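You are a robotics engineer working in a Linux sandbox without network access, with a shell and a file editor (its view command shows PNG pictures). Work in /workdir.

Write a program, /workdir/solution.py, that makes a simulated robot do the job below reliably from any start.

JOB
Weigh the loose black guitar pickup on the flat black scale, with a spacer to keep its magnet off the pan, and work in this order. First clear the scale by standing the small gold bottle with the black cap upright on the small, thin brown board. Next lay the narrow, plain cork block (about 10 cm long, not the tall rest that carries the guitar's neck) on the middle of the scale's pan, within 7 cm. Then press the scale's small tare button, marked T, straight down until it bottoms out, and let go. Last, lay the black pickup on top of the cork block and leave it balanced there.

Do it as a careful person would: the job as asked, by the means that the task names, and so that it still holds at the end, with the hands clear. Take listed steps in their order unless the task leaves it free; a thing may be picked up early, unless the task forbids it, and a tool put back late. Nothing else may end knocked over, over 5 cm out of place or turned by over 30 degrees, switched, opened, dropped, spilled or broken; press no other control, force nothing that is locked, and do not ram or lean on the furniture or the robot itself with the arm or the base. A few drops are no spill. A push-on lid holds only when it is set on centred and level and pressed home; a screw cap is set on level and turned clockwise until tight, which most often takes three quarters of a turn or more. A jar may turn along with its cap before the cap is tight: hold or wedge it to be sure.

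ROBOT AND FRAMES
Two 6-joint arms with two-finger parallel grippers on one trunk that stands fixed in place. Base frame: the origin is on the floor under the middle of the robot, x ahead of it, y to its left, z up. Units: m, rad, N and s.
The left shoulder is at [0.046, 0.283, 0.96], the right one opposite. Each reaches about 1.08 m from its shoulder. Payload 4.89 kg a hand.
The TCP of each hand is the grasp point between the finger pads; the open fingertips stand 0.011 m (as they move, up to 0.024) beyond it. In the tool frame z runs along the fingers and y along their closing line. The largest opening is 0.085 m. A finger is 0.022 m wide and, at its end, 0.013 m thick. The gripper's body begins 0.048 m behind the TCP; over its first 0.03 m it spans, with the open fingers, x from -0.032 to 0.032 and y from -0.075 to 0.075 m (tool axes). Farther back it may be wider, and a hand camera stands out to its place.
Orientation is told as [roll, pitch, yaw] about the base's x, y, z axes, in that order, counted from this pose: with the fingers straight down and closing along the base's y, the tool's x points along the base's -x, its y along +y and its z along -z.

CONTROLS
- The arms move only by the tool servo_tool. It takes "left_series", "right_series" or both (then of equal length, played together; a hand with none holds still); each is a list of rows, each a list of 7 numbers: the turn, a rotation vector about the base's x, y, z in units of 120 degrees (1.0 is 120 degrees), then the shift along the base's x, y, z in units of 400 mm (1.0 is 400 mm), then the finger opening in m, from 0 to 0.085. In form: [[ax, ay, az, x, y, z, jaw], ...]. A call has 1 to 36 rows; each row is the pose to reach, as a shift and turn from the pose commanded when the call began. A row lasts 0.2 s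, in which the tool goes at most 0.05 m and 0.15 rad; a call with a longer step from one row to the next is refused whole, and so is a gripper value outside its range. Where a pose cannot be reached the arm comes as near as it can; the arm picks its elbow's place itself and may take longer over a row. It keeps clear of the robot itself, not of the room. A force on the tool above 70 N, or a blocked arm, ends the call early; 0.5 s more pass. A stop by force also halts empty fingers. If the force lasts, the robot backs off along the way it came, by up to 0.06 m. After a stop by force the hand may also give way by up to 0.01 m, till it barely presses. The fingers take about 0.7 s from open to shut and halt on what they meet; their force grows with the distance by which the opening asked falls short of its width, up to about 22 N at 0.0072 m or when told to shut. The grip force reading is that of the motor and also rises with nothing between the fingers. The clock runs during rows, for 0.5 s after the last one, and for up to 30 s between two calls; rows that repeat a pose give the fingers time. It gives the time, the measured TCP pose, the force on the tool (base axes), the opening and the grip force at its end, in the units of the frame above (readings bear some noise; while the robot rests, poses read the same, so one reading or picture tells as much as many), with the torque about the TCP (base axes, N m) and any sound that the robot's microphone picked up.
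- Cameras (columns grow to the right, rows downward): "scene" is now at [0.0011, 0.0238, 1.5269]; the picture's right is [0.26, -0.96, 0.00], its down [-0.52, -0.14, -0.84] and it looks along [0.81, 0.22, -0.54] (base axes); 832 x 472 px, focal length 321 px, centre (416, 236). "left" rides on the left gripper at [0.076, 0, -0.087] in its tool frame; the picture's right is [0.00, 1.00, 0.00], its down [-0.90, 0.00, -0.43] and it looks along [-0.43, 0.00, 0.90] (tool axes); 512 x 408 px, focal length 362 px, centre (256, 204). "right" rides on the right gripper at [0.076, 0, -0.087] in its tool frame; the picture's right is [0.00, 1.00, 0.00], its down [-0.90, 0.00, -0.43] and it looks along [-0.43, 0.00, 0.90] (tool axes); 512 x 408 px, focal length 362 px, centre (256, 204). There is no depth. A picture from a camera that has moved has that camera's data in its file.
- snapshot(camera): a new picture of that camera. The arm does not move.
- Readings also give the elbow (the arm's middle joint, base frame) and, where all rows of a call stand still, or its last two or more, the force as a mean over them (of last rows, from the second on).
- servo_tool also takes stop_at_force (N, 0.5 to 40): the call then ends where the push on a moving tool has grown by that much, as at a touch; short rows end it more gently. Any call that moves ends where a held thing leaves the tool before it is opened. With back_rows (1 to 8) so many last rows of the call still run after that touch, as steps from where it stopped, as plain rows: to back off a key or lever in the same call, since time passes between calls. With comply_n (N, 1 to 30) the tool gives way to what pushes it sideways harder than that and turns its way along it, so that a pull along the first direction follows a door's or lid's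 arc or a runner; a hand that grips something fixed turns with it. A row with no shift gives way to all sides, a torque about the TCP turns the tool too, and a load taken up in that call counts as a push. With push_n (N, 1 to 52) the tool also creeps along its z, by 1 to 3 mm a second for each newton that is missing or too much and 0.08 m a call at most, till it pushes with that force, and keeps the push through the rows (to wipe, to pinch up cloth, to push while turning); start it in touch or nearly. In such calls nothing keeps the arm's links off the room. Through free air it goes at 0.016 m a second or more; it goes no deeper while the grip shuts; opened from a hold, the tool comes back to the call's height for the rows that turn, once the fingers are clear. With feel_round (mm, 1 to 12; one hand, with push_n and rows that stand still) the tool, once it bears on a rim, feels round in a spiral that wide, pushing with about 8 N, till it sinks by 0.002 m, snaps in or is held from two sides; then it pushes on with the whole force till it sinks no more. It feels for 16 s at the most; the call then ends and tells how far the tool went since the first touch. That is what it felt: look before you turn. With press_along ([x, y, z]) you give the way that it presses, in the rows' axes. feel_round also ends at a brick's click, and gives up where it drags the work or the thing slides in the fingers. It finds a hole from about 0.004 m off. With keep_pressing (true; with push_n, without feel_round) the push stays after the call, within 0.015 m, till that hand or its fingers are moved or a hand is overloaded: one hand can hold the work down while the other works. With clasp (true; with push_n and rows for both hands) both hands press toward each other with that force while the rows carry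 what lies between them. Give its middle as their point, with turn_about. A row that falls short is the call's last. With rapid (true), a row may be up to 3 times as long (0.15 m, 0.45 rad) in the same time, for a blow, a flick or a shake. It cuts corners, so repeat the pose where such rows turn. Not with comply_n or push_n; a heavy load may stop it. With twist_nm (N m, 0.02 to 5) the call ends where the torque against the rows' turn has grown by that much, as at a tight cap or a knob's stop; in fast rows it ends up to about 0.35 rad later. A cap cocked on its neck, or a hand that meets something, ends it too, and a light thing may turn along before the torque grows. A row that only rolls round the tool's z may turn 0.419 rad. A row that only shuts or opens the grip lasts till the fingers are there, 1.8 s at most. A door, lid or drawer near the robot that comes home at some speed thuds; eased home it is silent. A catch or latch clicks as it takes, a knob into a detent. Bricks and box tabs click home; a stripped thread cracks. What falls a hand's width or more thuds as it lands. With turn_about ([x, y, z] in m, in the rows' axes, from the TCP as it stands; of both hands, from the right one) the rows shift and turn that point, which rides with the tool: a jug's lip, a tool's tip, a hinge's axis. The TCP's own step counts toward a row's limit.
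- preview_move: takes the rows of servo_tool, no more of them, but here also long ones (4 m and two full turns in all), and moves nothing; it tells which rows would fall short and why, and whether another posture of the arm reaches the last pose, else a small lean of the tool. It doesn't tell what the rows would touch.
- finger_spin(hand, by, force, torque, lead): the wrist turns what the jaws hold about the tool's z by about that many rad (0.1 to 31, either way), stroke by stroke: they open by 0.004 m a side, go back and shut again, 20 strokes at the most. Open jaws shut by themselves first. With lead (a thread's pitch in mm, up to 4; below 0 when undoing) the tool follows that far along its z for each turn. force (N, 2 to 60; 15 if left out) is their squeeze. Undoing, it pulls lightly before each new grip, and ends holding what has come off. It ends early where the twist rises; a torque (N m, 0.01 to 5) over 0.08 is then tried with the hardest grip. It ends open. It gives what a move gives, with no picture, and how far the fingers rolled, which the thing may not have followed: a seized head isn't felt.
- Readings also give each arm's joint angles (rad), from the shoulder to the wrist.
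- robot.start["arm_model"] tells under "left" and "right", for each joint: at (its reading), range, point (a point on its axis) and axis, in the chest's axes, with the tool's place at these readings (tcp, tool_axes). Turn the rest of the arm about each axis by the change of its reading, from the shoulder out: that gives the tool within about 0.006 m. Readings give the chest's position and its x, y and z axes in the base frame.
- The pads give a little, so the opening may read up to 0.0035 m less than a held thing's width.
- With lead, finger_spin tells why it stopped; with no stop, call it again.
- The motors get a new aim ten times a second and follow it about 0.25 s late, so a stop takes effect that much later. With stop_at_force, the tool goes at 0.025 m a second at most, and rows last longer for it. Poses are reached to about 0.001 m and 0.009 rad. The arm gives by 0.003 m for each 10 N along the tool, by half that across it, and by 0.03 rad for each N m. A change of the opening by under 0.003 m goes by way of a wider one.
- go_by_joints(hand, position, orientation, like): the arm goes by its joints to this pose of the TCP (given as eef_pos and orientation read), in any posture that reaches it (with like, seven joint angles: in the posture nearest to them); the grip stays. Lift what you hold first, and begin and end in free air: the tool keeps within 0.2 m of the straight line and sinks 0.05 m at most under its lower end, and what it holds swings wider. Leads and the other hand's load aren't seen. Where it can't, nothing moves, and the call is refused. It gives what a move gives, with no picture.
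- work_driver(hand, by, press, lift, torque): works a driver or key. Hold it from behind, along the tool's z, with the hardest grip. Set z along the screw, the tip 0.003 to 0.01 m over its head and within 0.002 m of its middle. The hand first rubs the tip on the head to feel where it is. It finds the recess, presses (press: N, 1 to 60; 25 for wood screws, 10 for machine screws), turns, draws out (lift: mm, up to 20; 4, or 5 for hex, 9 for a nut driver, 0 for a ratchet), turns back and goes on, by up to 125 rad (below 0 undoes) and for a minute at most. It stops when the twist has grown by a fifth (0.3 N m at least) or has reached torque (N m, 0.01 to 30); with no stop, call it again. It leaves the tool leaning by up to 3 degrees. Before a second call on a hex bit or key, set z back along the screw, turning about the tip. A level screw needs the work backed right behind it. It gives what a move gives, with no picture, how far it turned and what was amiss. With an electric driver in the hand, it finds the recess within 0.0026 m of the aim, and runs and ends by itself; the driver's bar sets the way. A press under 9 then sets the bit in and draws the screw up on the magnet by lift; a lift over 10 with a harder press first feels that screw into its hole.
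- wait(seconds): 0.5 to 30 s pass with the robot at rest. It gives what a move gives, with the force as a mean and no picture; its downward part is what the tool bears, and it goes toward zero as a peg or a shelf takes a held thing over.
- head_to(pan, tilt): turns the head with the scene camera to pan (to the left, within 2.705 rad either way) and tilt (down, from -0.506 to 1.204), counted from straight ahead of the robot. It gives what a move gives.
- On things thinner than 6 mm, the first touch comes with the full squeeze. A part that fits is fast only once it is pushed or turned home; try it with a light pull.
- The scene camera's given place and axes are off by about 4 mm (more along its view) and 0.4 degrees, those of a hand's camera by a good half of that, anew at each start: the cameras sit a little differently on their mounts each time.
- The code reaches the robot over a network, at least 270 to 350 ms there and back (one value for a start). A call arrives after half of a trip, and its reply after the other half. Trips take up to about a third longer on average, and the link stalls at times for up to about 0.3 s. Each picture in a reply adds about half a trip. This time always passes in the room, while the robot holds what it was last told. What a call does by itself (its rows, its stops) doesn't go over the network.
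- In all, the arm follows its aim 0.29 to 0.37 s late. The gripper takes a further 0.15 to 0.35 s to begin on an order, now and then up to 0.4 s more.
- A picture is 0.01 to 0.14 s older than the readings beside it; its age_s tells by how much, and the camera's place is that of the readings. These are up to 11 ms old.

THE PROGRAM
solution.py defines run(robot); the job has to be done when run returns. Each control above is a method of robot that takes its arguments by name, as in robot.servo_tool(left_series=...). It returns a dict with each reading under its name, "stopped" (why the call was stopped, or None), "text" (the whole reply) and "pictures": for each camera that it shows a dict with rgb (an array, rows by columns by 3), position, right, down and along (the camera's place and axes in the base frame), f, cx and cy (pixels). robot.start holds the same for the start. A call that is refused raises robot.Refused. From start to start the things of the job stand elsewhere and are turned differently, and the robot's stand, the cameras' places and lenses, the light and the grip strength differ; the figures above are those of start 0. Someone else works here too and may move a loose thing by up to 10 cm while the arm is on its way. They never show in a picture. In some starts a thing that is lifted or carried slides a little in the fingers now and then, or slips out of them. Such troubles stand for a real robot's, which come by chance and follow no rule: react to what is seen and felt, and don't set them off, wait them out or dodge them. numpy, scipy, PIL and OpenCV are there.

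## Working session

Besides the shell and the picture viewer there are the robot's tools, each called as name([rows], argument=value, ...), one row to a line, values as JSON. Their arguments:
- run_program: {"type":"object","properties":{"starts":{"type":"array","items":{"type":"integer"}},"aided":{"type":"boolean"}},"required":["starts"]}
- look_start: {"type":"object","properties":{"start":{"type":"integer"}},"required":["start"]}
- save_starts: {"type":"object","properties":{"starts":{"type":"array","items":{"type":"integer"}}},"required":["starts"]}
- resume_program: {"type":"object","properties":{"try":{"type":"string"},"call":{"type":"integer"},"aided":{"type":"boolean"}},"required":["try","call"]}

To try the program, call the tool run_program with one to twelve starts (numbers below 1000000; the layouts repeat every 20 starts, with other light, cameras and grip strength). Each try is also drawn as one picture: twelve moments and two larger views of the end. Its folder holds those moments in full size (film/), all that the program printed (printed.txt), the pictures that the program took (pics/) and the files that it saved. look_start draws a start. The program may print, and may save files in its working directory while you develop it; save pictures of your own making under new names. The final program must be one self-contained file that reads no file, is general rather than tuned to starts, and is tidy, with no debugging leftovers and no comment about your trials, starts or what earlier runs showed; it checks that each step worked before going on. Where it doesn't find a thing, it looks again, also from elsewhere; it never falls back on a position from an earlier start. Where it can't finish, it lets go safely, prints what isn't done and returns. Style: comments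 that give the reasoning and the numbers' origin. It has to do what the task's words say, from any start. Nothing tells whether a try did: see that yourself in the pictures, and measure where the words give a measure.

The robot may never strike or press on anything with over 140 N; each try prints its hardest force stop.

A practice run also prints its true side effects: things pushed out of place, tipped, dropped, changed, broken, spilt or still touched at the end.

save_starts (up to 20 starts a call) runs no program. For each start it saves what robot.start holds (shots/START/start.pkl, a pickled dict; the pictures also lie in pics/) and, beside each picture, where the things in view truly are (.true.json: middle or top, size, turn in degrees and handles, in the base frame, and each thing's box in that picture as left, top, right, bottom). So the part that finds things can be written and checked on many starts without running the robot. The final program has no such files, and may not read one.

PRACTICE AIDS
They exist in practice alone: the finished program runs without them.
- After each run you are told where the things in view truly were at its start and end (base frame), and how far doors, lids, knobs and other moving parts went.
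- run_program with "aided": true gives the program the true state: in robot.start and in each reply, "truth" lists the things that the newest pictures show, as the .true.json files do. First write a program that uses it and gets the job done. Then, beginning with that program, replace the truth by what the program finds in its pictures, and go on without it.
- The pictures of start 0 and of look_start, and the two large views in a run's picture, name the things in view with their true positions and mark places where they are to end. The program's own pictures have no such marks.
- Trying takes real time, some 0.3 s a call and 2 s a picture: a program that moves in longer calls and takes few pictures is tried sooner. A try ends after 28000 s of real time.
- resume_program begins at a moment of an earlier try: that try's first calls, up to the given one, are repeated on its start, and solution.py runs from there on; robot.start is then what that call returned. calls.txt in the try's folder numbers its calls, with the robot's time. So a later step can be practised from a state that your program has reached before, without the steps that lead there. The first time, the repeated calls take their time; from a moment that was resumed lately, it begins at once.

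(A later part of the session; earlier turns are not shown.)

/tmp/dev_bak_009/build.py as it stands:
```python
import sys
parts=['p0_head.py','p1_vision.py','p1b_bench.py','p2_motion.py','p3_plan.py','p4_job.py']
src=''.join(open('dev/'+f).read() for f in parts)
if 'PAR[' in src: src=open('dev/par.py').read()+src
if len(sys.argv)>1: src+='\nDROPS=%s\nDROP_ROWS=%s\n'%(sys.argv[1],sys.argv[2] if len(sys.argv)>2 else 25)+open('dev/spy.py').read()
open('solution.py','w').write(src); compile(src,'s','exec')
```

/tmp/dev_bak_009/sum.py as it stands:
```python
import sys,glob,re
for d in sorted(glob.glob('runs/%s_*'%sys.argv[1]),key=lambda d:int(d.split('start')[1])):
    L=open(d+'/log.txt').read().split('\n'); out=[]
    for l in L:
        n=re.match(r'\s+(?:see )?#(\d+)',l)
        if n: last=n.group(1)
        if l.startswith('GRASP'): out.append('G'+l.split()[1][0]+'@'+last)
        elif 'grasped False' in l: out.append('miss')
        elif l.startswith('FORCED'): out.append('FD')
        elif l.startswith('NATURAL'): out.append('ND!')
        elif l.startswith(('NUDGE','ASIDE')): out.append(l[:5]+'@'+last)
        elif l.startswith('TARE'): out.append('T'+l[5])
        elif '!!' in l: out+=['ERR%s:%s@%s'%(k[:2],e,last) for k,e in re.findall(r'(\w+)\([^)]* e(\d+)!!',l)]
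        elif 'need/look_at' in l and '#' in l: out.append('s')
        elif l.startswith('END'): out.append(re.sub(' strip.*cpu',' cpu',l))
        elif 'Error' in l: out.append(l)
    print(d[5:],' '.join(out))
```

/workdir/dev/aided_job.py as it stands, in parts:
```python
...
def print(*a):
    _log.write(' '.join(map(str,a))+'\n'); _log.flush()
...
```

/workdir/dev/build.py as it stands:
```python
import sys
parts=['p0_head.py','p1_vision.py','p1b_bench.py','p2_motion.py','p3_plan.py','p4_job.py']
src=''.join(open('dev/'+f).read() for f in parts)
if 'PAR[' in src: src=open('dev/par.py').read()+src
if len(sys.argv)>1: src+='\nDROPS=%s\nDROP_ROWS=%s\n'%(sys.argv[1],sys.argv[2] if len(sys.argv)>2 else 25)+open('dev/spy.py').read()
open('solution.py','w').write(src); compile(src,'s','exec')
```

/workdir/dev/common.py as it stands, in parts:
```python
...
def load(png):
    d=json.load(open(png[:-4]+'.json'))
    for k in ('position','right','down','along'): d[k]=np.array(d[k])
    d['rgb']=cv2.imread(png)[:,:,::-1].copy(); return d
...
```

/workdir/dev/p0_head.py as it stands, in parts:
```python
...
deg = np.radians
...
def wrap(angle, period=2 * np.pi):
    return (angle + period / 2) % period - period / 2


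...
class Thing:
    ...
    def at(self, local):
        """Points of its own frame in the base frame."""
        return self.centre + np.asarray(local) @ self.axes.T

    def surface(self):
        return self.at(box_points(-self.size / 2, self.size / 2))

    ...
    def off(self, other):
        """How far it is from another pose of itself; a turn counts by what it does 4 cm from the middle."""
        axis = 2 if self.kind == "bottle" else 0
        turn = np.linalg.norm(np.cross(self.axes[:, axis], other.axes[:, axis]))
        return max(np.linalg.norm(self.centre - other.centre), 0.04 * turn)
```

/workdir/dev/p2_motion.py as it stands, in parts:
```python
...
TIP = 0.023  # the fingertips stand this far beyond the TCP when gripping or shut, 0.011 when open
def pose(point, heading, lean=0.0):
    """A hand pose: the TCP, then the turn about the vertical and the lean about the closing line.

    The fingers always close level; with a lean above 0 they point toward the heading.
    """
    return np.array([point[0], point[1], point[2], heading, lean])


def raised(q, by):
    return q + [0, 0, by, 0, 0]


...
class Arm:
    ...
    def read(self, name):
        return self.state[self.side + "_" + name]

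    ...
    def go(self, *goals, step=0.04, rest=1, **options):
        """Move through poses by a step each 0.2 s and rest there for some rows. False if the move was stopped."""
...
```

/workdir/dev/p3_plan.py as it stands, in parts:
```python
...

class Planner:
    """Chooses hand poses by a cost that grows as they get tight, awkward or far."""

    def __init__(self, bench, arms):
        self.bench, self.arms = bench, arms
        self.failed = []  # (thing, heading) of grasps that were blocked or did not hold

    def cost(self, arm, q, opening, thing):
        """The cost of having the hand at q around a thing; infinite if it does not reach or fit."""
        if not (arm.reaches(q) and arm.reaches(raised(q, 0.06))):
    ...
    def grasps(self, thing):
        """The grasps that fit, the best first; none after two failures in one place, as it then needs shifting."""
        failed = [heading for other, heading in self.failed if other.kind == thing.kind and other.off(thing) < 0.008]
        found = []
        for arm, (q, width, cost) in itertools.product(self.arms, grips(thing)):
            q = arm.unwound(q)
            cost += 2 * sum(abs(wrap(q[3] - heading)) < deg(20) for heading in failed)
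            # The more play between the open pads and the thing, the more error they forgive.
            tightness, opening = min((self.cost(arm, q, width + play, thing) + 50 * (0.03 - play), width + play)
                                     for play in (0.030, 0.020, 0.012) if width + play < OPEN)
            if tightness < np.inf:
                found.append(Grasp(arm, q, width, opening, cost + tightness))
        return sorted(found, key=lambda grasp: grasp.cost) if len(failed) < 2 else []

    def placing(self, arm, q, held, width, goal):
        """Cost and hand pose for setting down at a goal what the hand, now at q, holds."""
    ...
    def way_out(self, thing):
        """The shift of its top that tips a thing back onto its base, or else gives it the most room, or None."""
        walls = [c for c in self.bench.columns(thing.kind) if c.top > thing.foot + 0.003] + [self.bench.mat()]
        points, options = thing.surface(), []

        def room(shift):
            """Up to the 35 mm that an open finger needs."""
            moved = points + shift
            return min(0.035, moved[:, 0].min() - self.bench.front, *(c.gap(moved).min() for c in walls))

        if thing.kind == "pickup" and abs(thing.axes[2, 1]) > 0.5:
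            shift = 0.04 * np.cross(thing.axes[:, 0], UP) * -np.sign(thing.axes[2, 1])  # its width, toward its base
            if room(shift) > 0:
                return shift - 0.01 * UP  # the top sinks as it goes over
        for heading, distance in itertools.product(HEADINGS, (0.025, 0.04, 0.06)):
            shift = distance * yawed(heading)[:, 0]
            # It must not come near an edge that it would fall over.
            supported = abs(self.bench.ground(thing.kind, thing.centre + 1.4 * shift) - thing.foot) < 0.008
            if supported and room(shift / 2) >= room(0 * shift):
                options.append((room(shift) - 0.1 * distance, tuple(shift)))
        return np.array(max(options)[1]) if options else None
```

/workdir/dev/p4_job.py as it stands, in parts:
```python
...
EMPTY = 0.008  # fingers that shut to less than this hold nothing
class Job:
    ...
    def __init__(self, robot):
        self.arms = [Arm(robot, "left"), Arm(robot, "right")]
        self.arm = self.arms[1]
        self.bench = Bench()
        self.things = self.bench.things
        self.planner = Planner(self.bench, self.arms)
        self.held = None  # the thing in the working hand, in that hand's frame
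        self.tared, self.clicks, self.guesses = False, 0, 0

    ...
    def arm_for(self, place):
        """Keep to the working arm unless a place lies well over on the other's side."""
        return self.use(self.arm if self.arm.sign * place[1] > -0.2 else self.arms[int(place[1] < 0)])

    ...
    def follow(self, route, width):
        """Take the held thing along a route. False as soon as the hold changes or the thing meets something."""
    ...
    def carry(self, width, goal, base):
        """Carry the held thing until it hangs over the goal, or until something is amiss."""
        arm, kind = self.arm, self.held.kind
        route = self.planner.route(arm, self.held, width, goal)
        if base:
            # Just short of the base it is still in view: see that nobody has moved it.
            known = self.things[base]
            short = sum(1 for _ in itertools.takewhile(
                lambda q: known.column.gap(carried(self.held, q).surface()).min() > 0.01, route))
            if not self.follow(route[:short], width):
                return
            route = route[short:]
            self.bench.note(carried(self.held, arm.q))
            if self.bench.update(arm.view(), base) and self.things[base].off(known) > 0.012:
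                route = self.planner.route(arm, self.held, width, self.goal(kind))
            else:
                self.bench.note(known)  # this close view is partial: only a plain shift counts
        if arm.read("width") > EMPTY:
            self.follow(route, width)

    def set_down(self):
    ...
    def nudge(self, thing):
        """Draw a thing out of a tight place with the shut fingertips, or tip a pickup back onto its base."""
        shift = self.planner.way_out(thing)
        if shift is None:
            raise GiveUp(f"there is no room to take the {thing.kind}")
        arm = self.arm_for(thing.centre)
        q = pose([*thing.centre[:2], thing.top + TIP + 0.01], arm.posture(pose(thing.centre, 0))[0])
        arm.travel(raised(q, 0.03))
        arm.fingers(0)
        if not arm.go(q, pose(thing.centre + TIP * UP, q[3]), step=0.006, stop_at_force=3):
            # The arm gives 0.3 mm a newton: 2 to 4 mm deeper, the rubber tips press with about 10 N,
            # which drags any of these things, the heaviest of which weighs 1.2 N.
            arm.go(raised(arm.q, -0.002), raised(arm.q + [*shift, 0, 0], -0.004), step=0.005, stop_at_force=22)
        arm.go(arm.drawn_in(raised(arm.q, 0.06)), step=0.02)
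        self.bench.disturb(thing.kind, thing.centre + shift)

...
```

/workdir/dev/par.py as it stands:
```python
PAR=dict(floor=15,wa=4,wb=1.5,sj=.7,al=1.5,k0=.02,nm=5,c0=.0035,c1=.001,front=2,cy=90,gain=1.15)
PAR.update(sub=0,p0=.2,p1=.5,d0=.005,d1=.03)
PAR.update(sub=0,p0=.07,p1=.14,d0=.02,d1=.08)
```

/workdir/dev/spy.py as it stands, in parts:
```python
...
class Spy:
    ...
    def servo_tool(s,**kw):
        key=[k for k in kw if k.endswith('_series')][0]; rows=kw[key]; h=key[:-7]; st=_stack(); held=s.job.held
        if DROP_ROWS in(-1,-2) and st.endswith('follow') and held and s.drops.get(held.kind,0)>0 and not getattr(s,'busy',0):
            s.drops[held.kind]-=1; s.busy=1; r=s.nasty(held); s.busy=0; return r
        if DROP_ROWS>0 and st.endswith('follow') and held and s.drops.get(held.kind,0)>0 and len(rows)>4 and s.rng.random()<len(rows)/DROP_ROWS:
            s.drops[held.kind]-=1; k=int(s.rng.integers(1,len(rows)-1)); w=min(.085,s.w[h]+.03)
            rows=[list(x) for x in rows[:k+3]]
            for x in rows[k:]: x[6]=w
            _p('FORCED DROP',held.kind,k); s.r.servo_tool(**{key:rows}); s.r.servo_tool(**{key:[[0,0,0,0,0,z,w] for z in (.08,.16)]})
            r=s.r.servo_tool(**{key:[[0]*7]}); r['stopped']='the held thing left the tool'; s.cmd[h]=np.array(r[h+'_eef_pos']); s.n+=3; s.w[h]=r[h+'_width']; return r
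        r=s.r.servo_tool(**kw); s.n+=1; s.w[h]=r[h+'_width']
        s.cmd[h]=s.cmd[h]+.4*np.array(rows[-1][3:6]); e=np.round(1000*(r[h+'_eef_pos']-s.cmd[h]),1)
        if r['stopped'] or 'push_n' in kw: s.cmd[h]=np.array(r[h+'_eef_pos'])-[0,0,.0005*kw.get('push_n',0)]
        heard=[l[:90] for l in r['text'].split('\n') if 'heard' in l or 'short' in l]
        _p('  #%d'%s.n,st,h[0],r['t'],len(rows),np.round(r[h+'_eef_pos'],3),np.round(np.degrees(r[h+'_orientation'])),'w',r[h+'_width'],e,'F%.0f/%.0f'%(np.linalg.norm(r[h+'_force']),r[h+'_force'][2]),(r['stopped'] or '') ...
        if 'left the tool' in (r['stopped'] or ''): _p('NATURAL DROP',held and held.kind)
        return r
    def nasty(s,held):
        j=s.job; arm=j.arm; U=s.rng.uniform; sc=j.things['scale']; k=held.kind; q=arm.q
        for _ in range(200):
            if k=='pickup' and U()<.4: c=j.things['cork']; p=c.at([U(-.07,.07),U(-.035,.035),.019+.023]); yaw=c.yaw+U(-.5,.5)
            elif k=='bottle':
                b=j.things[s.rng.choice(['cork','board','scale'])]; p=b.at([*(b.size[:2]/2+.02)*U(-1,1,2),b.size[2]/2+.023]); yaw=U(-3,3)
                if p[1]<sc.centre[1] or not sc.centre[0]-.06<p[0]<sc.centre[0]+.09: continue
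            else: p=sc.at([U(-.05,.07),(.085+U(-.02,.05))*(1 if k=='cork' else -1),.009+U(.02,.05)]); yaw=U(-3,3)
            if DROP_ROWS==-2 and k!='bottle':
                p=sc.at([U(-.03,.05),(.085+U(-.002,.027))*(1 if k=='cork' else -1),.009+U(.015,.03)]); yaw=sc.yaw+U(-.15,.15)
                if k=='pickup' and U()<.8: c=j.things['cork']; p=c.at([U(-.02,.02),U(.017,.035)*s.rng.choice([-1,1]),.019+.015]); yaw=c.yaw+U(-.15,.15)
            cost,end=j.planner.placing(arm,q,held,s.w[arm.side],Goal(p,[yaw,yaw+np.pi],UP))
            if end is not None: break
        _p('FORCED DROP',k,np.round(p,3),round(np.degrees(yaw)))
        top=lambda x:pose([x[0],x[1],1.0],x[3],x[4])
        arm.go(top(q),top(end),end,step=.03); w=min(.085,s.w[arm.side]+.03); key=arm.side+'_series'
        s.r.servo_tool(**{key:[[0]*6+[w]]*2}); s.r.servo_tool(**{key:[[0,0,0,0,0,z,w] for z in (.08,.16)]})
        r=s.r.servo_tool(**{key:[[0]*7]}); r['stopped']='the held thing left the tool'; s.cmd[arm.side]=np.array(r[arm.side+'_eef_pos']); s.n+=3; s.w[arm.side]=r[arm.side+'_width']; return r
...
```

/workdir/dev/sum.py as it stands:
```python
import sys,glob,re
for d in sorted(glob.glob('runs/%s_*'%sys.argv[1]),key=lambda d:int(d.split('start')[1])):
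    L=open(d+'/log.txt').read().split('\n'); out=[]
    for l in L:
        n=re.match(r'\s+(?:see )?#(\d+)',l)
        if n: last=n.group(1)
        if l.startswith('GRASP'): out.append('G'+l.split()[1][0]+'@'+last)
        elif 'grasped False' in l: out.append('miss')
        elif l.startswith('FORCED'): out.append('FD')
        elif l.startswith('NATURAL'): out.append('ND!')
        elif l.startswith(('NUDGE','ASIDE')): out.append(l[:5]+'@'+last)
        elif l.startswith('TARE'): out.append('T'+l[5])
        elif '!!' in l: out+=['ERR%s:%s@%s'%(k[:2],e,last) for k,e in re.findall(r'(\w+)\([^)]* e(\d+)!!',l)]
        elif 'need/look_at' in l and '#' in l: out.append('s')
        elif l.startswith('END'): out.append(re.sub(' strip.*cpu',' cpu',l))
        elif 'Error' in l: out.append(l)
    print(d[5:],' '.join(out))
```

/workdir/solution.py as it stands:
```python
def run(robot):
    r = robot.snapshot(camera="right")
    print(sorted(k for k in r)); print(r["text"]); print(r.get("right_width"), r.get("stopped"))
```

```bash
cd /workdir && python3 - <<'E'
import re
p='dev/p4_job.py'; s=open(p).read()
old='''        if arm.read("width") > EMPTY:
            self.follow(route, width)
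'''
new='''        # From here on the hold is checked every 3 cm: a bottle that has slid to its cap would push the board along.
        while route and self.follow(route[:3], width):
            route = route[3:]
'''
assert old in s; s=s.replace(old,new)
old='''        arm = self.arm_for(thing.centre)
        q = pose([*thing.centre[:2], thing.top + TIP + 0.01]'''
new='''        self.planner.nudged.append((thing, np.arctan2(shift[1], shift[0])))
        arm = self.arm_for(thing.centre)
        q = pose([*thing.centre[:2], thing.top + TIP + 0.01]'''
assert old in s; s=s.replace(old,new)
old='''            # The arm gives 0.3 mm a newton: 2 to 4 mm deeper, the rubber tips press with about 10 N,
            # which drags any of these things, the heaviest of which weighs 1.2 N.
            arm.go(raised(arm.q, -0.002), raised(arm.q + [*shift, 0, 0], -0.004), step=0.005, stop_at_force=22)
'''
new='''            # The arm gives 0.3 mm a newton: 3 mm deeper, the rubber tips press with about 10 N, which drags
            # any of these things, the heaviest of which weighs 1.2 N. One that was propped up sinks on the way.
            end = pose([*arm.q[:2], min(arm.q[2], thing.top + TIP)] + shift, q[3])
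            arm.go(raised(arm.q, -0.003), raised(end, -0.004), step=0.005, stop_at_force=22)
'''
assert old in s; s=s.replace(old,new)
open(p,'w').write(s)

p='dev/p3_plan.py'; s=open(p).read()
old='''        self.failed = []  # (thing, heading) of grasps that were blocked or did not hold
'''
new='''        self.failed = []  # (thing, heading) of grasps that were blocked or did not hold
        self.nudged = []  # (thing, heading) of tries to drag a thing
'''
assert old in s; s=s.replace(old,new)
old='''        failed = [heading for other, heading in self.failed if other.kind == thing.kind and other.off(thing) < 0.008]
        found = []
'''
new='''        failed, found = tried(self.failed, thing), []
'''
assert old in s; s=s.replace(old,new)
old='''class Planner:
'''
new='''def tried(attempts, thing):
    """The headings of those attempts (thing, heading) that were made on a thing where it lies now."""
    return np.array([heading for then, heading in attempts if then.kind == thing.kind and then.off(thing) < 0.008])


class Planner:
'''
assert old in s; s=s.replace(old,new)
old='''        points, options = thing.surface(), []
'''
new='''        points, in_vain, options = thing.surface(), tried(self.nudged, thing), []
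'''
assert old in s; s=s.replace(old,new)
old='''                options.append((room(shift) - 0.1 * distance, tuple(shift)))
'''
new='''                # Down a sloping top the tips only slide, so a way that did nothing is left for one well aside of it.
                repeats = sum(abs(wrap(heading - in_vain)) < deg(50))
                options.append((room(shift) - 0.1 * distance - repeats, tuple(shift)))
'''
assert old in s; s=s.replace(old,new)
open(p,'w').write(s)
E
sed -n 88,100p runs/022_start71/calls.txt | cut -c1-200; grep -n "#9[0-6]" runs/022_start71/log.txt | cut -c1-200; ls shots | head -30 | tr '\n' ' '
python3 dev/build.py "{}" 25
python3 - <<'E'
import pickle,glob
s=pickle.load(open(sorted(glob.glob('shots/*/start.pkl'))[0],'rb')); print(s.keys())
E
```

```text
88 205.3 s servo_tool
89 207.3 s servo_tool
90 209.4 s servo_tool
91 211.4 s servo_tool
92 214.9 s servo_tool
93 215.3 s snapshot
94 218.1 s servo_tool
95 218.5 s snapshot
96 222.0 s servo_tool
97 224.2 s servo_tool
98 226.8 s servo_tool
99 229.7 s servo_tool
100 231.6 s servo_tool
119:  #90 transfer/carry/fingers r 209.4 2 [ 0.732 -0.16   0.968] [  0.   0. -89.] w 0.0 [-1.2  2.6  1.8] F0/-0  
121:  #91 bring/transfer/set_down r 211.4 5 [ 0.732 -0.159  1.04 ] [  0.   0. -89.] w 0.0 [-0.7  1.2  2. ] F1/-1  
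122:  #92 bring/look_at/travel r 214.9 13 [ 0.711 -0.159  1.063] [ 0. -0. -0.] w 0.0853 [-0.2  2.2  2.6] F1/-1  
124:    see #93 pickup(0.726 -0.171 0.870 y12 t0 s0.61 v1.0 e9) cork(0.731 -0.052 0.897 y89 t0 s0.80 v1.0 e2) scale(0.709 -0.051 0.869 y-1 t0 s0.65 v0.6 e1) MISSING []
125:  #94 bring/look_at/travel r 218.1 2 [ 0.704 -0.169  1.062] [-0. -0.  0.] w 0.0853 [-0.9  1.7  1.9] F1/-0  
126:    see #95 pickup(0.727 -0.171 0.870 y12 t0 s0.64 v1.0 e9) cork(0.731 -0.052 0.897 y90 t0 s0.80 v1.0 e2) scale(0.709 -0.051 0.869 y-1 t0 s0.65 v0.5 e1) MISSING []
128:  #96 bring/nudge/travel r 222.0 5 [ 0.726 -0.17   0.944] [-0.  0. 10.] w 0.0853 [-0.3  0.4  1.4] F1/0  
0 1 10 11 12 13 14 15 16 17 18 19 2 200 201 202 203 204 205 206 207 208 209 210 211 212 213 214 215 216 dict_keys(['stopped', 'text', 't', 'left_eef_pos', 'left_orientation', 'left_force', 'left_wrist_torque', 'left_width', 'left_grip_force', 'left_joint angles', 'left_elbow', 'right_eef_pos', 'right_orientation', 'right_force', 'right_wrist_torque', 'right_width', 'right_grip_force', 'right_joint angles', 'right_elbow', 'chest position', 'chest axes', 'head pan, tilt', 'pictures', 'arm_model'])
```

resume_program(try="022_start71", call=94, aided=true)

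```text
start 71: the program crashed; ended at 213 s after 0 calls; force stops 0; side effects: none; picture: runs/024_start71/film.png
truly, at the start (base frame, m): gold touch-up bottle middle [0.728, -0.05, 0.909], turned -90.0 degrees; fibreboard offcut middle [0.679, 0.424, 0.863], turned -47.0 degrees; cork block middle [0.694, 0.196, 0.879], turned -57.0 degrees; parts scale pan top [0.728, -0.05, 0.878], turned -90.0 degrees; parts scale tare button middle [0.624, -0.105, 0.879], slid to -0.0 (shut 0.0, open 0.002); black spare pickup middle [0.623, -0.484, 0.87], turned -57.0 degrees; gold touch-up bottle cap middle [0.728, -0.05, 0.94], turned -90.0 degrees; parts scale middle [0.71, -0.05, 0.869], turned -90.0 degrees; soldering iron middle [0.991, -0.185, 0.904], turned 0.0 degrees; soldering iron cord middle [0.96, -0.325, 0.868]; soldering iron stand middle [0.98, -0.185, 0.889], turned -90.0 degrees; green battery middle [0.86, 0.015, 0.887], turned -90.0 degrees
truly, at the end (base frame, m): gold touch-up bottle middle [0.681, 0.426, 0.897], turned -88.0 degrees; fibreboard offcut middle [0.679, 0.424, 0.863], turned -47.0 degrees; cork block middle [0.731, -0.056, 0.897], turned -90.0 degrees; parts scale pan top [0.728, -0.05, 0.878], turned -90.0 degrees; parts scale tare button middle [0.624, -0.105, 0.879], slid to -0.0 (shut 0.0, open 0.002); black spare pickup middle [0.716, -0.169, 0.87], turned -149.0 degrees; parts scale middle [0.71, -0.05, 0.869], turned -90.0 degrees; gold touch-up bottle cap middle [0.681, 0.426, 0.928], turned -88.0 degrees; green battery middle [0.86, 0.015, 0.887], turned -90.0 degrees; soldering iron middle [0.991, -0.185, 0.904], turned 0.0 degrees; soldering iron stand middle [0.98, -0.185, 0.889], turned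 -90.0 degrees; soldering iron cord middle [0.96, -0.325, 0.868]; black test probe middle [1.015, -0.108, 0.868], turned 180.0 degrees; red test probe middle [1.021, -0.086, 0.868], turned 180.0 degrees; brass wool pot middle [1.105, -0.155, 0.879], turned -90.0 degrees
truly, parts that move: parts scale tare button slides from 0 (shut) to 2 (open) mm: -0 at the start, -0 to 2 on the way, -0 at the end; tailpiece turns from 0 (shut) to 110 (open) degrees: -0 at the start, -0 to -0 on the way, -0 at the end; top tool chest drawer slides from 0 (shut) to 375 (open) mm: 0 at the start, 0 to 0 on the way, 0 at the end; neck volume knob turns from 0 (shut) to 300 (open) degrees: 0 at the start, 0 to 0 on the way, 0 at the end; second tool chest drawer slides from 0 (shut) to 375 (open) mm: 0 at the start, 0 to 0 on the way, 0 at the end; heat dial turns from 0 (shut) to 180 (open) degrees: 0 at the start, 0 to 0 on the way, 0 at the end
Traceback (most recent call last):
  File "solution.py", line 1395, in run
    spy=Spy(robot)
  File "solution.py", line 1332, in __init__
    s.rng=np.random.default_rng(zlib.crc32(robot.start['pictures']['left']['rgb'].tobytes())); s.drops=dict(DROPS)
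                                           ~~~~~~~~~~~~~~~~~~~~~~~^^^^^^^^
KeyError: 'left'
```

```bash
cd /workdir && cat > dev/resume_build.py <<'E'
import pickle,subprocess,numpy as np
subprocess.run(['python3','dev/build.py','{}','25'])
s=pickle.load(open('shots/11/start.pkl','rb'))
def plain(x):
    if isinstance(x,dict): return {k:plain(v) for k,v in x.items()}
    return np.asarray(x).tolist() if isinstance(x,(np.ndarray,list,tuple)) else x
src=open('solution.py').read().replace("zlib.crc32(robot.start['pictures']['left']['rgb'].tobytes())","1")
src=src.replace("    spy=Spy(robot)\n","    robot.start.setdefault('arm_model',%r); robot.start.setdefault('chest position',np.array([0,0,.96]))\n    spy=Spy(robot)\n"%plain(s['arm_model']))
src=src.replace("self.tared, self.clicks, self.guesses = False, 0, 0","self.tared, self.clicks, self.guesses = True, 0, 0")
open('solution.py','w').write(src)
E
python3 dev/resume_build.py
```

```text
(no output)
```

resume_program(try="022_start71", call=94, aided=true)

```text
start 71: the program ran to its end; ended at 374 s after 73 calls; force stops 0; side effects: none; picture: runs/025_start71/film.png
truly, at the start (base frame, m): gold touch-up bottle middle [0.728, -0.05, 0.909], turned -90.0 degrees; fibreboard offcut middle [0.679, 0.424, 0.863], turned -47.0 degrees; cork block middle [0.694, 0.196, 0.879], turned -57.0 degrees; parts scale pan top [0.728, -0.05, 0.878], turned -90.0 degrees; parts scale tare button middle [0.624, -0.105, 0.879], slid to -0.0 (shut 0.0, open 0.002); black spare pickup middle [0.623, -0.484, 0.87], turned -57.0 degrees; gold touch-up bottle cap middle [0.728, -0.05, 0.94], turned -90.0 degrees; parts scale middle [0.71, -0.05, 0.869], turned -90.0 degrees; soldering iron middle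 [0.991, -0.185, 0.904], turned 0.0 degrees; soldering iron cord middle [0.96, -0.325, 0.868]; soldering iron stand middle [0.98, -0.185, 0.889], turned -90.0 degrees; green battery middle [0.86, 0.015, 0.887], turned -90.0 degrees
truly, at the end (base frame, m): gold touch-up bottle middle [0.675, 0.423, 0.897], turned -90.0 degrees; fibreboard offcut middle [0.679, 0.424, 0.863], turned -47.0 degrees; cork block middle [0.731, -0.056, 0.897], turned -90.0 degrees; parts scale pan top [0.728, -0.05, 0.878], turned -90.0 degrees; black spare pickup middle [0.73, -0.053, 0.926], turned -89.0 degrees; gold touch-up bottle cap middle [0.675, 0.423, 0.928], turned -90.0 degrees
truly, parts that move: parts scale tare button slides from 0 (shut) to 2 (open) mm: -0 at the start, -0 to -0 on the way, -0 at the end; pickup selector switch turns from -22 (shut) to 22 (open) degrees: -0 at the start, -0 to -0 on the way, -0 at the end; bass thumbwheel turns from 0 (shut) to 360 (open) degrees: 0 at the start, 0 to 0 on the way, 0 at the end; tailpiece turns from 0 (shut) to 110 (open) degrees: -0 at the start, -0 to -0 on the way, -0 at the end; soldering station switch turns from -20 (shut) to 20 (open) degrees: -20 at the start, -20 to -20 on the way, -20 at the end; spare pot's shaft turns from 0 (shut) to 300 (open) degrees: 0 at the start, 0 to 0 on the way, 0 at the end; neck volume knob turns from 0 (shut) to 300 (open) degrees: 0 at the start, 0 to 0 on the way, 0 at the end; top tool chest drawer slides from 0 (shut) to 375 (open) mm: 0 at the start, 0 to 0 on the way, 0 at the end
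Done: bottle on the board, cork on the pan, scale tared, pickup on the cork.
```

```bash
cd /workdir && grep -v "look_at/travel" runs/025_start71/log.txt | cut -c1-190 | head -90; head -3 runs/025_start71/calls.txt
```

```text
    see #2 scale(0.711 -0.052 0.869 y-0 t0 s0.87 v1.0 e3) cork(0.731 -0.059 0.897 y91 t0 s0.88 v1.0 e3) pickup(0.716 -0.177 0.870 y32 t0 s0.81 v1.0 e4) MISSING ['board', 'bottle']
    see #4 pickup(0.720 -0.176 0.870 y30 t0 s0.71 v1.0 e3) cork(0.731 -0.059 0.897 y91 t0 s0.88 v0.5 e3) scale(0.711 -0.052 0.869 y-0 t0 s0.87 v0.5 e3) MISSING ['board', 'bottle']
  #5 use/park/travel r 228.1 7 [ 0.5   -0.499  1.15 ] [ 0.  0. -0.] w 0.0854 [ 0.4  0.7 -0.3] F1/-0  
    see #7 bottle(0.684 0.428 0.896 y5 t0 s0.53 v1.0 e7) MISSING ['board']
    see #9 pickup(0.720 -0.173 0.870 y31 t0 s0.74 v1.0 e1) cork(0.733 -0.056 0.897 y92 t0 s0.87 v1.0 e2) scale(0.712 -0.049 0.869 y-1 t0 s0.84 v0.9 e2) MISSING ['board']
    see #11 pickup(0.720 -0.173 0.870 y31 t0 s0.74 v0.2 e1) cork(0.731 -0.055 0.897 y91 t0 s0.83 v1.0 e1) scale(0.711 -0.049 0.869 y-0 t0 s0.68 v0.6 e2) MISSING ['board']
    see #13 pickup(0.720 -0.173 0.870 y31 t0 s0.74 v0.3 e1) cork(0.733 -0.056 0.897 y88 t0 s0.77 v0.9 e2) scale(0.712 -0.050 0.869 y0 t0 s0.78 v0.8 e2) MISSING ['board']
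    see #15 pickup(0.720 -0.173 0.870 y32 t0 s0.78 v1.0 e1) cork(0.733 -0.055 0.897 y91 t0 s0.88 v1.0 e2) scale(0.712 -0.048 0.869 y1 t0 s0.86 v0.9 e3) MISSING ['board']
    see #17 pickup(0.721 -0.172 0.870 y30 t0 s0.79 v1.0 e2) cork(0.734 -0.055 0.897 y90 t0 s0.81 v1.0 e3) scale(0.713 -0.048 0.869 y0 t0 s0.74 v0.9 e4) MISSING ['board']
    see #19 bottle(0.683 0.431 0.896 y0 t0 s0.52 v0.8 e8) cork(0.734 -0.056 0.897 y90 t0 s0.64 v0.6 e3) scale(0.713 -0.049 0.869 y1 t0 s0.61 v0.7 e3) MISSING ['board']
  #20 use/park/travel l 260.9 10 [0.501 0.5   1.152] [0. 0. 0.] w 0.0854 [ 1.  -0.3  2.5] F1/0  
    see #22 pickup(0.720 -0.176 0.870 y30 t0 s0.72 v1.0 e3) scale(0.713 -0.049 0.869 y1 t0 s0.61 v0.2 e3) MISSING ['board']
  #23 use/park/travel r 267.1 7 [ 0.502 -0.501  1.152] [ 0. -0. -0.] w 0.0854 [ 1.6 -1.3  1.8] F0/-0  
    see #25 bottle(0.683 0.427 0.896 y-4 t0 s0.52 v1.0 e6) MISSING ['board']
  #26 use/park/travel l 273.1 7 [0.5   0.501 1.15 ] [-0. -0.  0.] w 0.0854 [-0.1  0.9  0.3] F1/-0  
    see #28  MISSING ['board']
  #29 use/park/travel r 279.3 7 [ 0.502 -0.5    1.151] [ 0.  0. -0.] w 0.0854 [2.3 0.4 0.8] F0/0  
    see #31 bottle(0.685 0.424 0.896 y9 t0 s0.47 v1.0 e7) MISSING ['board']
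    see #33 cork(0.732 -0.055 0.897 y90 t0 s0.70 v0.7 e2) scale(0.713 -0.049 0.869 y1 t0 s0.61 v0.4 e3) MISSING ['board']
    see #35 pickup(0.719 -0.171 0.870 y32 t0 s0.82 v1.0 e2) cork(0.732 -0.055 0.897 y91 t0 s0.80 v1.0 e2) scale(0.711 -0.047 0.869 y1 t0 s0.78 v0.9 e3) MISSING ['board']
    see #37 bottle(0.682 0.433 0.896 y5 t0 s0.52 v1.0 e9!!) board(0.680 0.427 0.863 y149 t0 s0.46 v0.8 e3) MISSING []
    see #39 bottle(0.685 0.427 0.896 y-0 t0 s0.47 v1.0 e7) board(0.681 0.424 0.863 y147 t0 s0.51 v0.7 e2) MISSING []
GRASP bottle left [0.685 0.427 0.893] [15.  0.] 0.062 0.01 to [0.681 0.424 0.866]
  #40 transfer/grasp/travel l 302.9 5 [0.684 0.428 0.971] [ 0.  0. 15.] w 0.0624 [-0.8  0.9 -0.8] F1/1  
    see #41 bottle(0.684 0.429 0.896 y1 t0 s0.57 v1.0 e7)
  #42 bring/transfer/grasp l 307.9 9 [0.682 0.428 0.893] [-0. -0. 15.] w 0.0624 [-1.2 -0.3 -0.2] F1/1  
  #43 transfer/grasp/fingers l 309.9 2 [0.682 0.428 0.893] [ 0. -0. 15.] w 0.0309 [-1.2 -0.3 -0.1] F0/0  
  grasped True
    see #44 board(0.681 0.424 0.863 y147 t0 s0.51 v0.4 e2)
   route bottle z 22 22 x 0.680..0.682
  #45 transfer/carry/follow l 312.3 3 [0.678 0.424 0.916] [-0. -0. 14.] w 0.0309 [-1.3  0.2  0.8] F2/-1  
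  #46 bring/transfer/set_down l 314.5 7 [0.678 0.424 0.893] [ 0. -0. 14.] w 0.0309 [-1.   0.   7.9] F1/0 stopped in row 7 (left hand): the force on the tool changed by as much as w 
  #47 transfer/set_down/fingers l 316.0 2 [0.677 0.424 0.893] [ 0. -0. 14.] w 0.0372 [-0.1  0.   0. ] F2/1  
  #48 transfer/set_down/fingers l 317.8 2 [0.678 0.424 0.893] [ 0. -0. 14.] w 0.0553 [0. 0. 0.] F1/1  
  #49 bring/transfer/set_down l 319.8 5 [0.678 0.424 0.964] [ 0. -0. 14.] w 0.0553 [ 0.8 -0.1  1. ] F1/-1  
      truth bottle [0.675 0.423 0.902] -90.0 0
    see #51 bottle(0.677 0.425 0.902 y-2 t0 s0.47 v1.0 e2) board(0.680 0.425 0.863 y148 t0 s0.52 v0.7 e2) MISSING []
    see #53 pickup(0.720 -0.172 0.870 y31 t0 s0.77 v1.0 e2) cork(0.734 -0.054 0.897 y90 t0 s0.77 v0.9 e3) scale(0.712 -0.048 0.869 y0 t0 s0.76 v0.8 e3) MISSING []
GRASP pickup right [ 0.703 -0.182  0.887] [31.  0.] 0.06 1.81 to [ 0.734 -0.054  0.916]
  #54 use/park/travel l 333.6 18 [0.497 0.501 1.15 ] [-0.  0.  0.] w 0.085 [-3.   0.8 -0.1] F1/-0  
  #55 transfer/grasp/travel r 337.3 14 [ 0.706 -0.184  0.923] [ 0. -0. 31.] w 0.0601 [ 3.2 -1.6  2.7] F1/-0  
    see #56 pickup(0.719 -0.175 0.870 y31 t0 s0.82 v1.0 e2)
  #57 bring/transfer/grasp r 340.6 6 [ 0.704 -0.186  0.888] [ 0. -0. 31.] w 0.0601 [ 2.5 -0.6  1.2] F2/1  
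  #58 transfer/grasp/fingers r 342.4 2 [ 0.704 -0.186  0.888] [ 0. -0. 32.] w 0.0417 [ 2.5 -0.5  1.4] F1/0  
  grasped True
   route pickup z 40 40 40 46 62 78 x 0.704..0.778
  #59 transfer/carry/follow r 345.7 11 [ 0.78  -0.143  0.965] [-0.  0. 76.] w 0.0417 [ 1.6 -0.7 -0.8] F2/-2  
      truth pickup [ 0.784 -0.123  0.947] -102.0 0
    see #60 cork(0.734 -0.054 0.897 y90 t0 s0.77 v0.1 e3)
   route pickup z 78 78 78 x 0.778..0.778
  #61 transfer/carry/follow r 348.1 4 [ 0.779 -0.116  0.966] [ 0. -0. 90.] w 0.0417 [ 1.2 -0.3 -0.1] F1/-1  
   route pickup z 78 78 78 x 0.761..0.778
  #62 transfer/carry/follow r 349.9 4 [ 0.763 -0.091  0.966] [ 0. -0. 90.] w 0.0417 [ 2.4 -0.9  0.2] F2/-2  
   route pickup z 78 78 x 0.734..0.747
  #63 transfer/carry/follow r 351.7 4 [ 0.734 -0.073  0.966] [ 0.  0. 90.] w 0.0399 [ 0.2 -0.8  0.3] F1/-1  
  #64 bring/transfer/set_down r 353.7 16 [ 0.735 -0.073  0.949] [ 0.  0. 90.] w 0.0399 [ 1.3 -0.3 67.9] F3/3 stopped in row 5 (right hand): the force on the tool changed by as much as  
  #65 transfer/set_down/fingers r 355.6 2 [ 0.735 -0.073  0.949] [ 0.  0. 90.] w 0.0458 [ 0.  -0.1  0.1] F1/1  
  #66 transfer/set_down/fingers r 357.4 2 [ 0.735 -0.073  0.949] [ 0.  0. 90.] w 0.064 [ 0.  -0.1  0. ] F1/-0  
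  #67 bring/transfer/set_down r 359.3 5 [ 0.734 -0.074  1.019] [ 0.  0. 90.] w 0.064 [-0.9 -0.1  0.5] F0/0  
      truth pickup [ 0.735 -0.053  0.926] -89.0 0
    see #69 pickup(0.734 -0.055 0.926 y90 t0 s0.71 v1.0 e2) cork(0.734 -0.054 0.897 y90 t0 s0.77 v0.3 e3) scale(0.710 -0.052 0.869 y-1 t0 s0.70 v0.8 e3) MISSING []
  #70 use/park/travel r 368.0 14 [ 0.5   -0.503  1.152] [ 0.  0. -0.] w 0.0849 [ 0.2 -2.9  1.9] F1/-1  
    see #72 bottle(0.677 0.425 0.902 y-4 t0 s0.47 v1.0 e2) board(0.681 0.425 0.863 y148 t0 s0.52 v0.7 e2) MISSING []
  #73 clear_hands/park/travel l 373.4 6 [0.496 0.502 1.152] [-0. -0.  0.] w 0.085 [-4.4  1.7  1.9] F1/-0  
END [] strip 0.5980000000000002 0.8400000000000004 cpu 27
1 2.4 s servo_tool
2 5.2 s servo_tool
3 5.5 s snapshot
```

```bash
cd /workdir && python3 - <<'E'
p='dev/spy.py'; s=open(p).read()
s=s.replace("if DROP_ROWS in(-1,-2) and","if DROP_ROWS in(-1,-2,-4) and")
s=s.replace("            cost,end=j.planner.placing(arm,q,held","            if DROP_ROWS==-4: p=sc.at([U(0,.04),-(.085+U(.019,.026)),.009+.006]); yaw=sc.yaw+U(-.1,.1)\n            cost,end=j.planner.placing(arm,q,held")
open(p,'w').write(s)
E
python3 dev/build.py "dict(pickup=1)" -4
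```

```text
(no output)
```

run_program(starts=[71,60,63,68], aided=true)

```text
start 71: the program ran to its end; ended at 220 s after 98 calls; force stops 0; side effects: none; picture: runs/026_start71/film.png
truly, at the start (base frame, m): gold touch-up bottle middle [0.728, -0.05, 0.909], turned -90.0 degrees; fibreboard offcut middle [0.679, 0.424, 0.863], turned -47.0 degrees; cork block middle [0.694, 0.196, 0.879], turned -57.0 degrees; parts scale pan top [0.728, -0.05, 0.878], turned -90.0 degrees; parts scale tare button middle [0.624, -0.105, 0.879], slid to -0.0 (shut 0.0, open 0.002); black spare pickup middle [0.623, -0.484, 0.87], turned -57.0 degrees; gold touch-up bottle cap middle [0.728, -0.05, 0.94], turned -90.0 degrees; parts scale middle [0.71, -0.05, 0.869], turned -90.0 degrees; soldering iron middle [0.991, -0.185, 0.904], turned 0.0 degrees; soldering iron cord middle [0.96, -0.325, 0.868]; soldering iron stand middle [0.98, -0.185, 0.889], turned -90.0 degrees; green battery middle [0.86, 0.015, 0.887], turned -90.0 degrees
truly, at the end (base frame, m): gold touch-up bottle middle [0.682, 0.426, 0.897], turned -84.0 degrees; fibreboard offcut middle [0.679, 0.424, 0.863], turned -47.0 degrees; cork block middle [0.73, -0.051, 0.897], turned -91.0 degrees; parts scale pan top [0.728, -0.05, 0.878], turned -90.0 degrees; black spare pickup middle [0.726, -0.052, 0.926], turned -89.0 degrees; gold touch-up bottle cap middle [0.682, 0.426, 0.928], turned -84.0 degrees
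truly, parts that move: parts scale tare button slides from 0 (shut) to 2 (open) mm: -0 at the start, -0 to 2 on the way, -0 at the end; pickup selector switch turns from -22 (shut) to 22 (open) degrees: -0 at the start, -0 to -0 on the way, -0 at the end; bass thumbwheel turns from 0 (shut) to 360 (open) degrees: 0 at the start, 0 to 0 on the way, 0 at the end; tailpiece turns from 0 (shut) to 110 (open) degrees: -0 at the start, -0 to -0 on the way, -0 at the end; top tool chest drawer slides from 0 (shut) to 375 (open) mm: 0 at the start, 0 to 0 on the way, 0 at the end; neck volume knob turns from 0 (shut) to 300 (open) degrees: 0 at the start, 0 to 0 on the way, 0 at the end; second tool chest drawer slides from 0 (shut) to 375 (open) mm: 0 at the start, 0 to 0 on the way, 0 at the end; heat dial turns from 0 (shut) to 180 (open) degrees: 0 at the start, 0 to 0 on the way, 0 at the end
Done: bottle on the board, cork on the pan, scale tared, pickup on the cork.

start 60: the program ran to its end; ended at 221 s after 99 calls; force stops 0; side effects: none; picture: runs/026_start60/film.png
truly, at the start (base frame, m): gold touch-up bottle middle [0.778, 0.0, 0.909], turned -90.0 degrees; fibreboard offcut middle [0.802, 0.328, 0.863], turned -73.0 degrees; cork block middle [0.675, 0.21, 0.879], turned 85.0 degrees; parts scale pan top [0.778, 0.0, 0.878], turned -90.0 degrees; parts scale tare button middle [0.674, -0.055, 0.879], slid to -0.0 (shut 0.0, open 0.002); black spare pickup middle [0.822, -0.212, 0.87], turned 142.0 degrees; gold touch-up bottle cap middle [0.778, 0.0, 0.94], turned -90.0 degrees; parts scale middle [0.76, 0.0, 0.869], turned -90.0 degrees
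truly, at the end (base frame, m): gold touch-up bottle middle [0.805, 0.329, 0.897], turned -89.0 degrees; fibreboard offcut middle [0.802, 0.328, 0.863], turned -73.0 degrees; cork block middle [0.779, 0.0, 0.897], turned 90.0 degrees; parts scale pan top [0.778, 0.0, 0.878], turned -90.0 degrees; parts scale tare button middle [0.674, -0.055, 0.879], slid to -0.0 (shut 0.0, open 0.002); black spare pickup middle [0.782, -0.002, 0.926], turned 89.0 degrees; gold touch-up bottle cap middle [0.805, 0.329, 0.928], turned -89.0 degrees
truly, parts that move: parts scale tare button slides from 0 (shut) to 2 (open) mm: -0 at the start, -0 to 2 on the way, -0 at the end; pickup selector switch turns from -22 (shut) to 22 (open) degrees: -0 at the start, -0 to -0 on the way, -0 at the end; bass thumbwheel turns from 0 (shut) to 360 (open) degrees: 0 at the start, 0 to 0 on the way, 0 at the end; tailpiece turns from 0 (shut) to 110 (open) degrees: -0 at the start, -0 to -0 on the way, -0 at the end; top tool chest drawer slides from 0 (shut) to 375 (open) mm: 0 at the start, 0 to 0 on the way, 0 at the end; neck volume knob turns from 0 (shut) to 300 (open) degrees: 0 at the start, 0 to 0 on the way, 0 at the end; neck tone knob turns from 0 (shut) to 300 (open) degrees: 0 at the start, 0 to 0 on the way, 0 at the end; second tool chest drawer slides from 0 (shut) to 375 (open) mm: 0 at the start, 0 to 0 on the way, 0 at the end
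Done: bottle on the board, cork on the pan, scale tared, pickup on the cork.

start 63: the program ran to its end; ended at 235 s after 106 calls; force stops 0; side effects: none; picture: runs/026_start63/film.png
truly, at the start (base frame, m): gold touch-up bottle middle [0.778, -0.05, 0.909], turned -90.0 degrees; fibreboard offcut middle [0.678, 0.397, 0.863], turned -139.0 degrees; cork block middle [0.665, 0.107, 0.879], turned -168.0 degrees; parts scale pan top [0.778, -0.05, 0.878], turned -90.0 degrees; parts scale tare button middle [0.674, -0.105, 0.879], slid to -0.0 (shut 0.0, open 0.002); black spare pickup middle [0.707, -0.308, 0.87], turned 84.0 degrees; gold touch-up bottle cap middle [0.778, -0.05, 0.94], turned -90.0 degrees; parts scale middle [0.76, -0.05, 0.869], turned -90.0 degrees
truly, at the end (base frame, m): gold touch-up bottle middle [0.678, 0.396, 0.897], turned -89.0 degrees; fibreboard offcut middle [0.678, 0.397, 0.863], turned -139.0 degrees; cork block middle [0.778, -0.051, 0.897], turned -90.0 degrees; parts scale pan top [0.778, -0.05, 0.878], turned -90.0 degrees; black spare pickup middle [0.782, -0.052, 0.926], turned 94.0 degrees; gold touch-up bottle cap middle [0.678, 0.396, 0.928], turned -89.0 degrees
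truly, parts that move: parts scale tare button slides from 0 (shut) to 2 (open) mm: -0 at the start, -0 to 2 on the way, -0 at the end; pickup selector switch turns from -22 (shut) to 22 (open) degrees: -0 at the start, -0 to -0 on the way, -0 at the end; bass thumbwheel turns from 0 (shut) to 360 (open) degrees: 0 at the start, 0 to 0 on the way, 0 at the end; tailpiece turns from 0 (shut) to 110 (open) degrees: -0 at the start, -0 to -0 on the way, -0 at the end; top tool chest drawer slides from 0 (shut) to 375 (open) mm: 0 at the start, 0 to 0 on the way, 0 at the end; second tool chest drawer slides from 0 (shut) to 375 (open) mm: 0 at the start, 0 to 0 on the way, 0 at the end; third tool chest drawer slides from 0 (shut) to 375 (open) mm: 0 at the start, 0 to 0 on the way, 0 at the end
Done: bottle on the board, cork on the pan, scale tared, pickup on the cork.

start 68: the program ran to its end; ended at 211 s after 91 calls; force stops 0; side effects: none; picture: runs/026_start68/film.png
truly, at the start (base frame, m): gold touch-up bottle middle [0.778, 0.0, 0.909], turned -90.0 degrees; fibreboard offcut middle [0.805, 0.311, 0.863], turned -3.0 degrees; cork block middle [0.776, 0.186, 0.879], turned -1.0 degrees; parts scale pan top [0.778, 0.0, 0.878], turned -90.0 degrees; black spare pickup middle [0.808, -0.336, 0.87], turned 57.0 degrees; gold touch-up bottle cap middle [0.778, 0.0, 0.94], turned -90.0 degrees; parts scale middle [0.76, 0.0, 0.869], turned -90.0 degrees
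truly, at the end (base frame, m): gold touch-up bottle middle [0.807, 0.309, 0.897], turned -89.0 degrees; fibreboard offcut middle [0.805, 0.311, 0.863], turned -3.0 degrees; cork block middle [0.782, -0.004, 0.897], turned -90.0 degrees; parts scale pan top [0.778, 0.0, 0.878], turned -90.0 degrees; black spare pickup middle [0.786, -0.006, 0.926], turned 93.0 degrees; gold touch-up bottle cap middle [0.807, 0.309, 0.928], turned -89.0 degrees
truly, parts that move: parts scale tare button slides from 0 (shut) to 2 (open) mm: -0 at the start, -0 to 2 on the way, -0 at the end; pickup selector switch turns from -22 (shut) to 22 (open) degrees: -0 at the start, -0 to -0 on the way, -0 at the end; bass thumbwheel turns from 0 (shut) to 360 (open) degrees: 0 at the start, 0 to 0 on the way, 0 at the end; tailpiece turns from 0 (shut) to 110 (open) degrees: -0 at the start, -0 to -0 on the way, -0 at the end; top tool chest drawer slides from 0 (shut) to 375 (open) mm: 0 at the start, 0 to 0 on the way, 0 at the end; second tool chest drawer slides from 0 (shut) to 375 (open) mm: 0 at the start, 0 to 0 on the way, 0 at the end; soldering station switch turns from -20 (shut) to 20 (open) degrees: -20 at the start, -20 to -20 on the way, -20 at the end; heat dial turns from 0 (shut) to 180 (open) degrees: 0 at the start, 0 to 0 on the way, 0 at the end
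Done: bottle on the board, cork on the pan, scale tared, pickup on the cork.
```

```bash
cd /workdir && python3 dev/sum.py 026; for d in runs/026_*; do echo $d; grep -A40 "FORCED DROP" $d/log.txt | grep -E "truth pickup|NUDGE|bring/nudge r|GRASP|FORCED" | cut -c1-150; done
```

```text
026_start60 Gb@10 Gc@29 TT Gp@59 FD NUDGE@72 Gp@81 END [] cpu 32
026_start63 Gb@10 Gc@30 miss Gc@37 TT Gp@66 FD NUDGE@79 Gp@88 END [] cpu 32
026_start68 Gb@10 Gc@29 TT Gp@58 FD ND! Gp@71 END [] cpu 32
026_start71 Gb@10 Gc@28 TT Gp@57 FD ND! Gp@70 ND! Gp@80 END [] cpu 29
runs/026_start60
FORCED DROP pickup [ 0.766 -0.108  0.884] -4
      truth pickup [ 0.765 -0.117  0.878] 162.0 25
NUDGE pickup(0.766 -0.118 0.870 y165 t0 s0.72 v1.0 e8)
  #75 bring/nudge r 168.4 10 [ 0.767 -0.118  0.916] [-0.  0. 14.] w 0.0003 [ 0.8 -0.2 23.3] F1/-1 stopped in row 7 (right hand): the force on the tool
  #76 bring/nudge r 171.6 11 [ 0.778 -0.156  0.904] [ 0. -0. 13.] w 0.0003 [0.  1.2 5.4] F11/10  
  #77 bring/nudge r 173.6 5 [ 0.778 -0.155  0.965] [ 0. -0. 12.] w 0.0003 [0.2 0.2 0.2] F0/-0  
      truth pickup [ 0.768 -0.139  0.87 ] 162.0 0
GRASP pickup right [ 0.786 -0.144  0.887] [-19.   0.] 0.07 1.14 to [ 0.777 -0.001  0.916]
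      truth pickup [ 0.724 -0.033  0.947] 90.0 5
      truth pickup [ 0.777 -0.002  0.926] 89.0 0
runs/026_start63
FORCED DROP pickup [ 0.784 -0.16   0.884] 5
      truth pickup [ 0.786 -0.16   0.87 ] 3.0 0
NUDGE pickup(0.785 -0.162 0.870 y2 t0 s0.80 v1.0 e2)
  #82 bring/nudge r 184.2 10 [ 0.785 -0.162  0.904] [ 0.  0. 10.] w 0.0 [-0.8 -0.  11.4] F1/1 stopped in row 9 (right hand): the force on the tool cha
  #83 bring/nudge r 187.2 10 [ 0.784 -0.201  0.904] [ 0. -0. 10.] w 0.0 [-0.1  0.9  5.2] F10/9  
  #84 bring/nudge r 189.2 5 [ 0.784 -0.202  0.965] [-0.  0. 10.] w 0.0 [-0.8 -1.2  0.9] F1/0  
      truth pickup [ 0.787 -0.2    0.87 ] 3.0 0
GRASP pickup right [ 0.786 -0.201  0.887] [3. 0.] 0.07 0.13 to [ 0.777 -0.053  0.916]
      truth pickup [ 0.721 -0.081  0.949] 94.0 0
      truth pickup [ 0.777 -0.052  0.926] 94.0 0
runs/026_start68
FORCED DROP pickup [ 0.783 -0.112  0.884] 5
      truth pickup [ 0.807 -0.334  0.87 ] 56.0 0
GRASP pickup right [ 0.808 -0.337  0.887] [56.  0.] 0.07 0.28 to [ 0.781 -0.006  0.916]
      truth pickup [ 0.781 -0.123  0.949] 92.0 0
      truth pickup [ 0.781 -0.006  0.926] 93.0 0
runs/026_start71
FORCED DROP pickup [ 0.752 -0.158  0.884] -1
      truth pickup [ 0.7   -0.282  0.87 ] -21.0 0
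GRASP pickup right [ 0.699 -0.284  0.887] [-22.   0.] 0.07 0.18 to [ 0.73  -0.053  0.916]
      truth pickup [ 0.695 -0.256  0.87 ] -34.0 0
GRASP pickup right [ 0.695 -0.259  0.887] [-34.   0.] 0.07 0.22 to [ 0.731 -0.053  0.916]
      truth pickup [ 0.68  -0.102  0.949] -90.0 0
```

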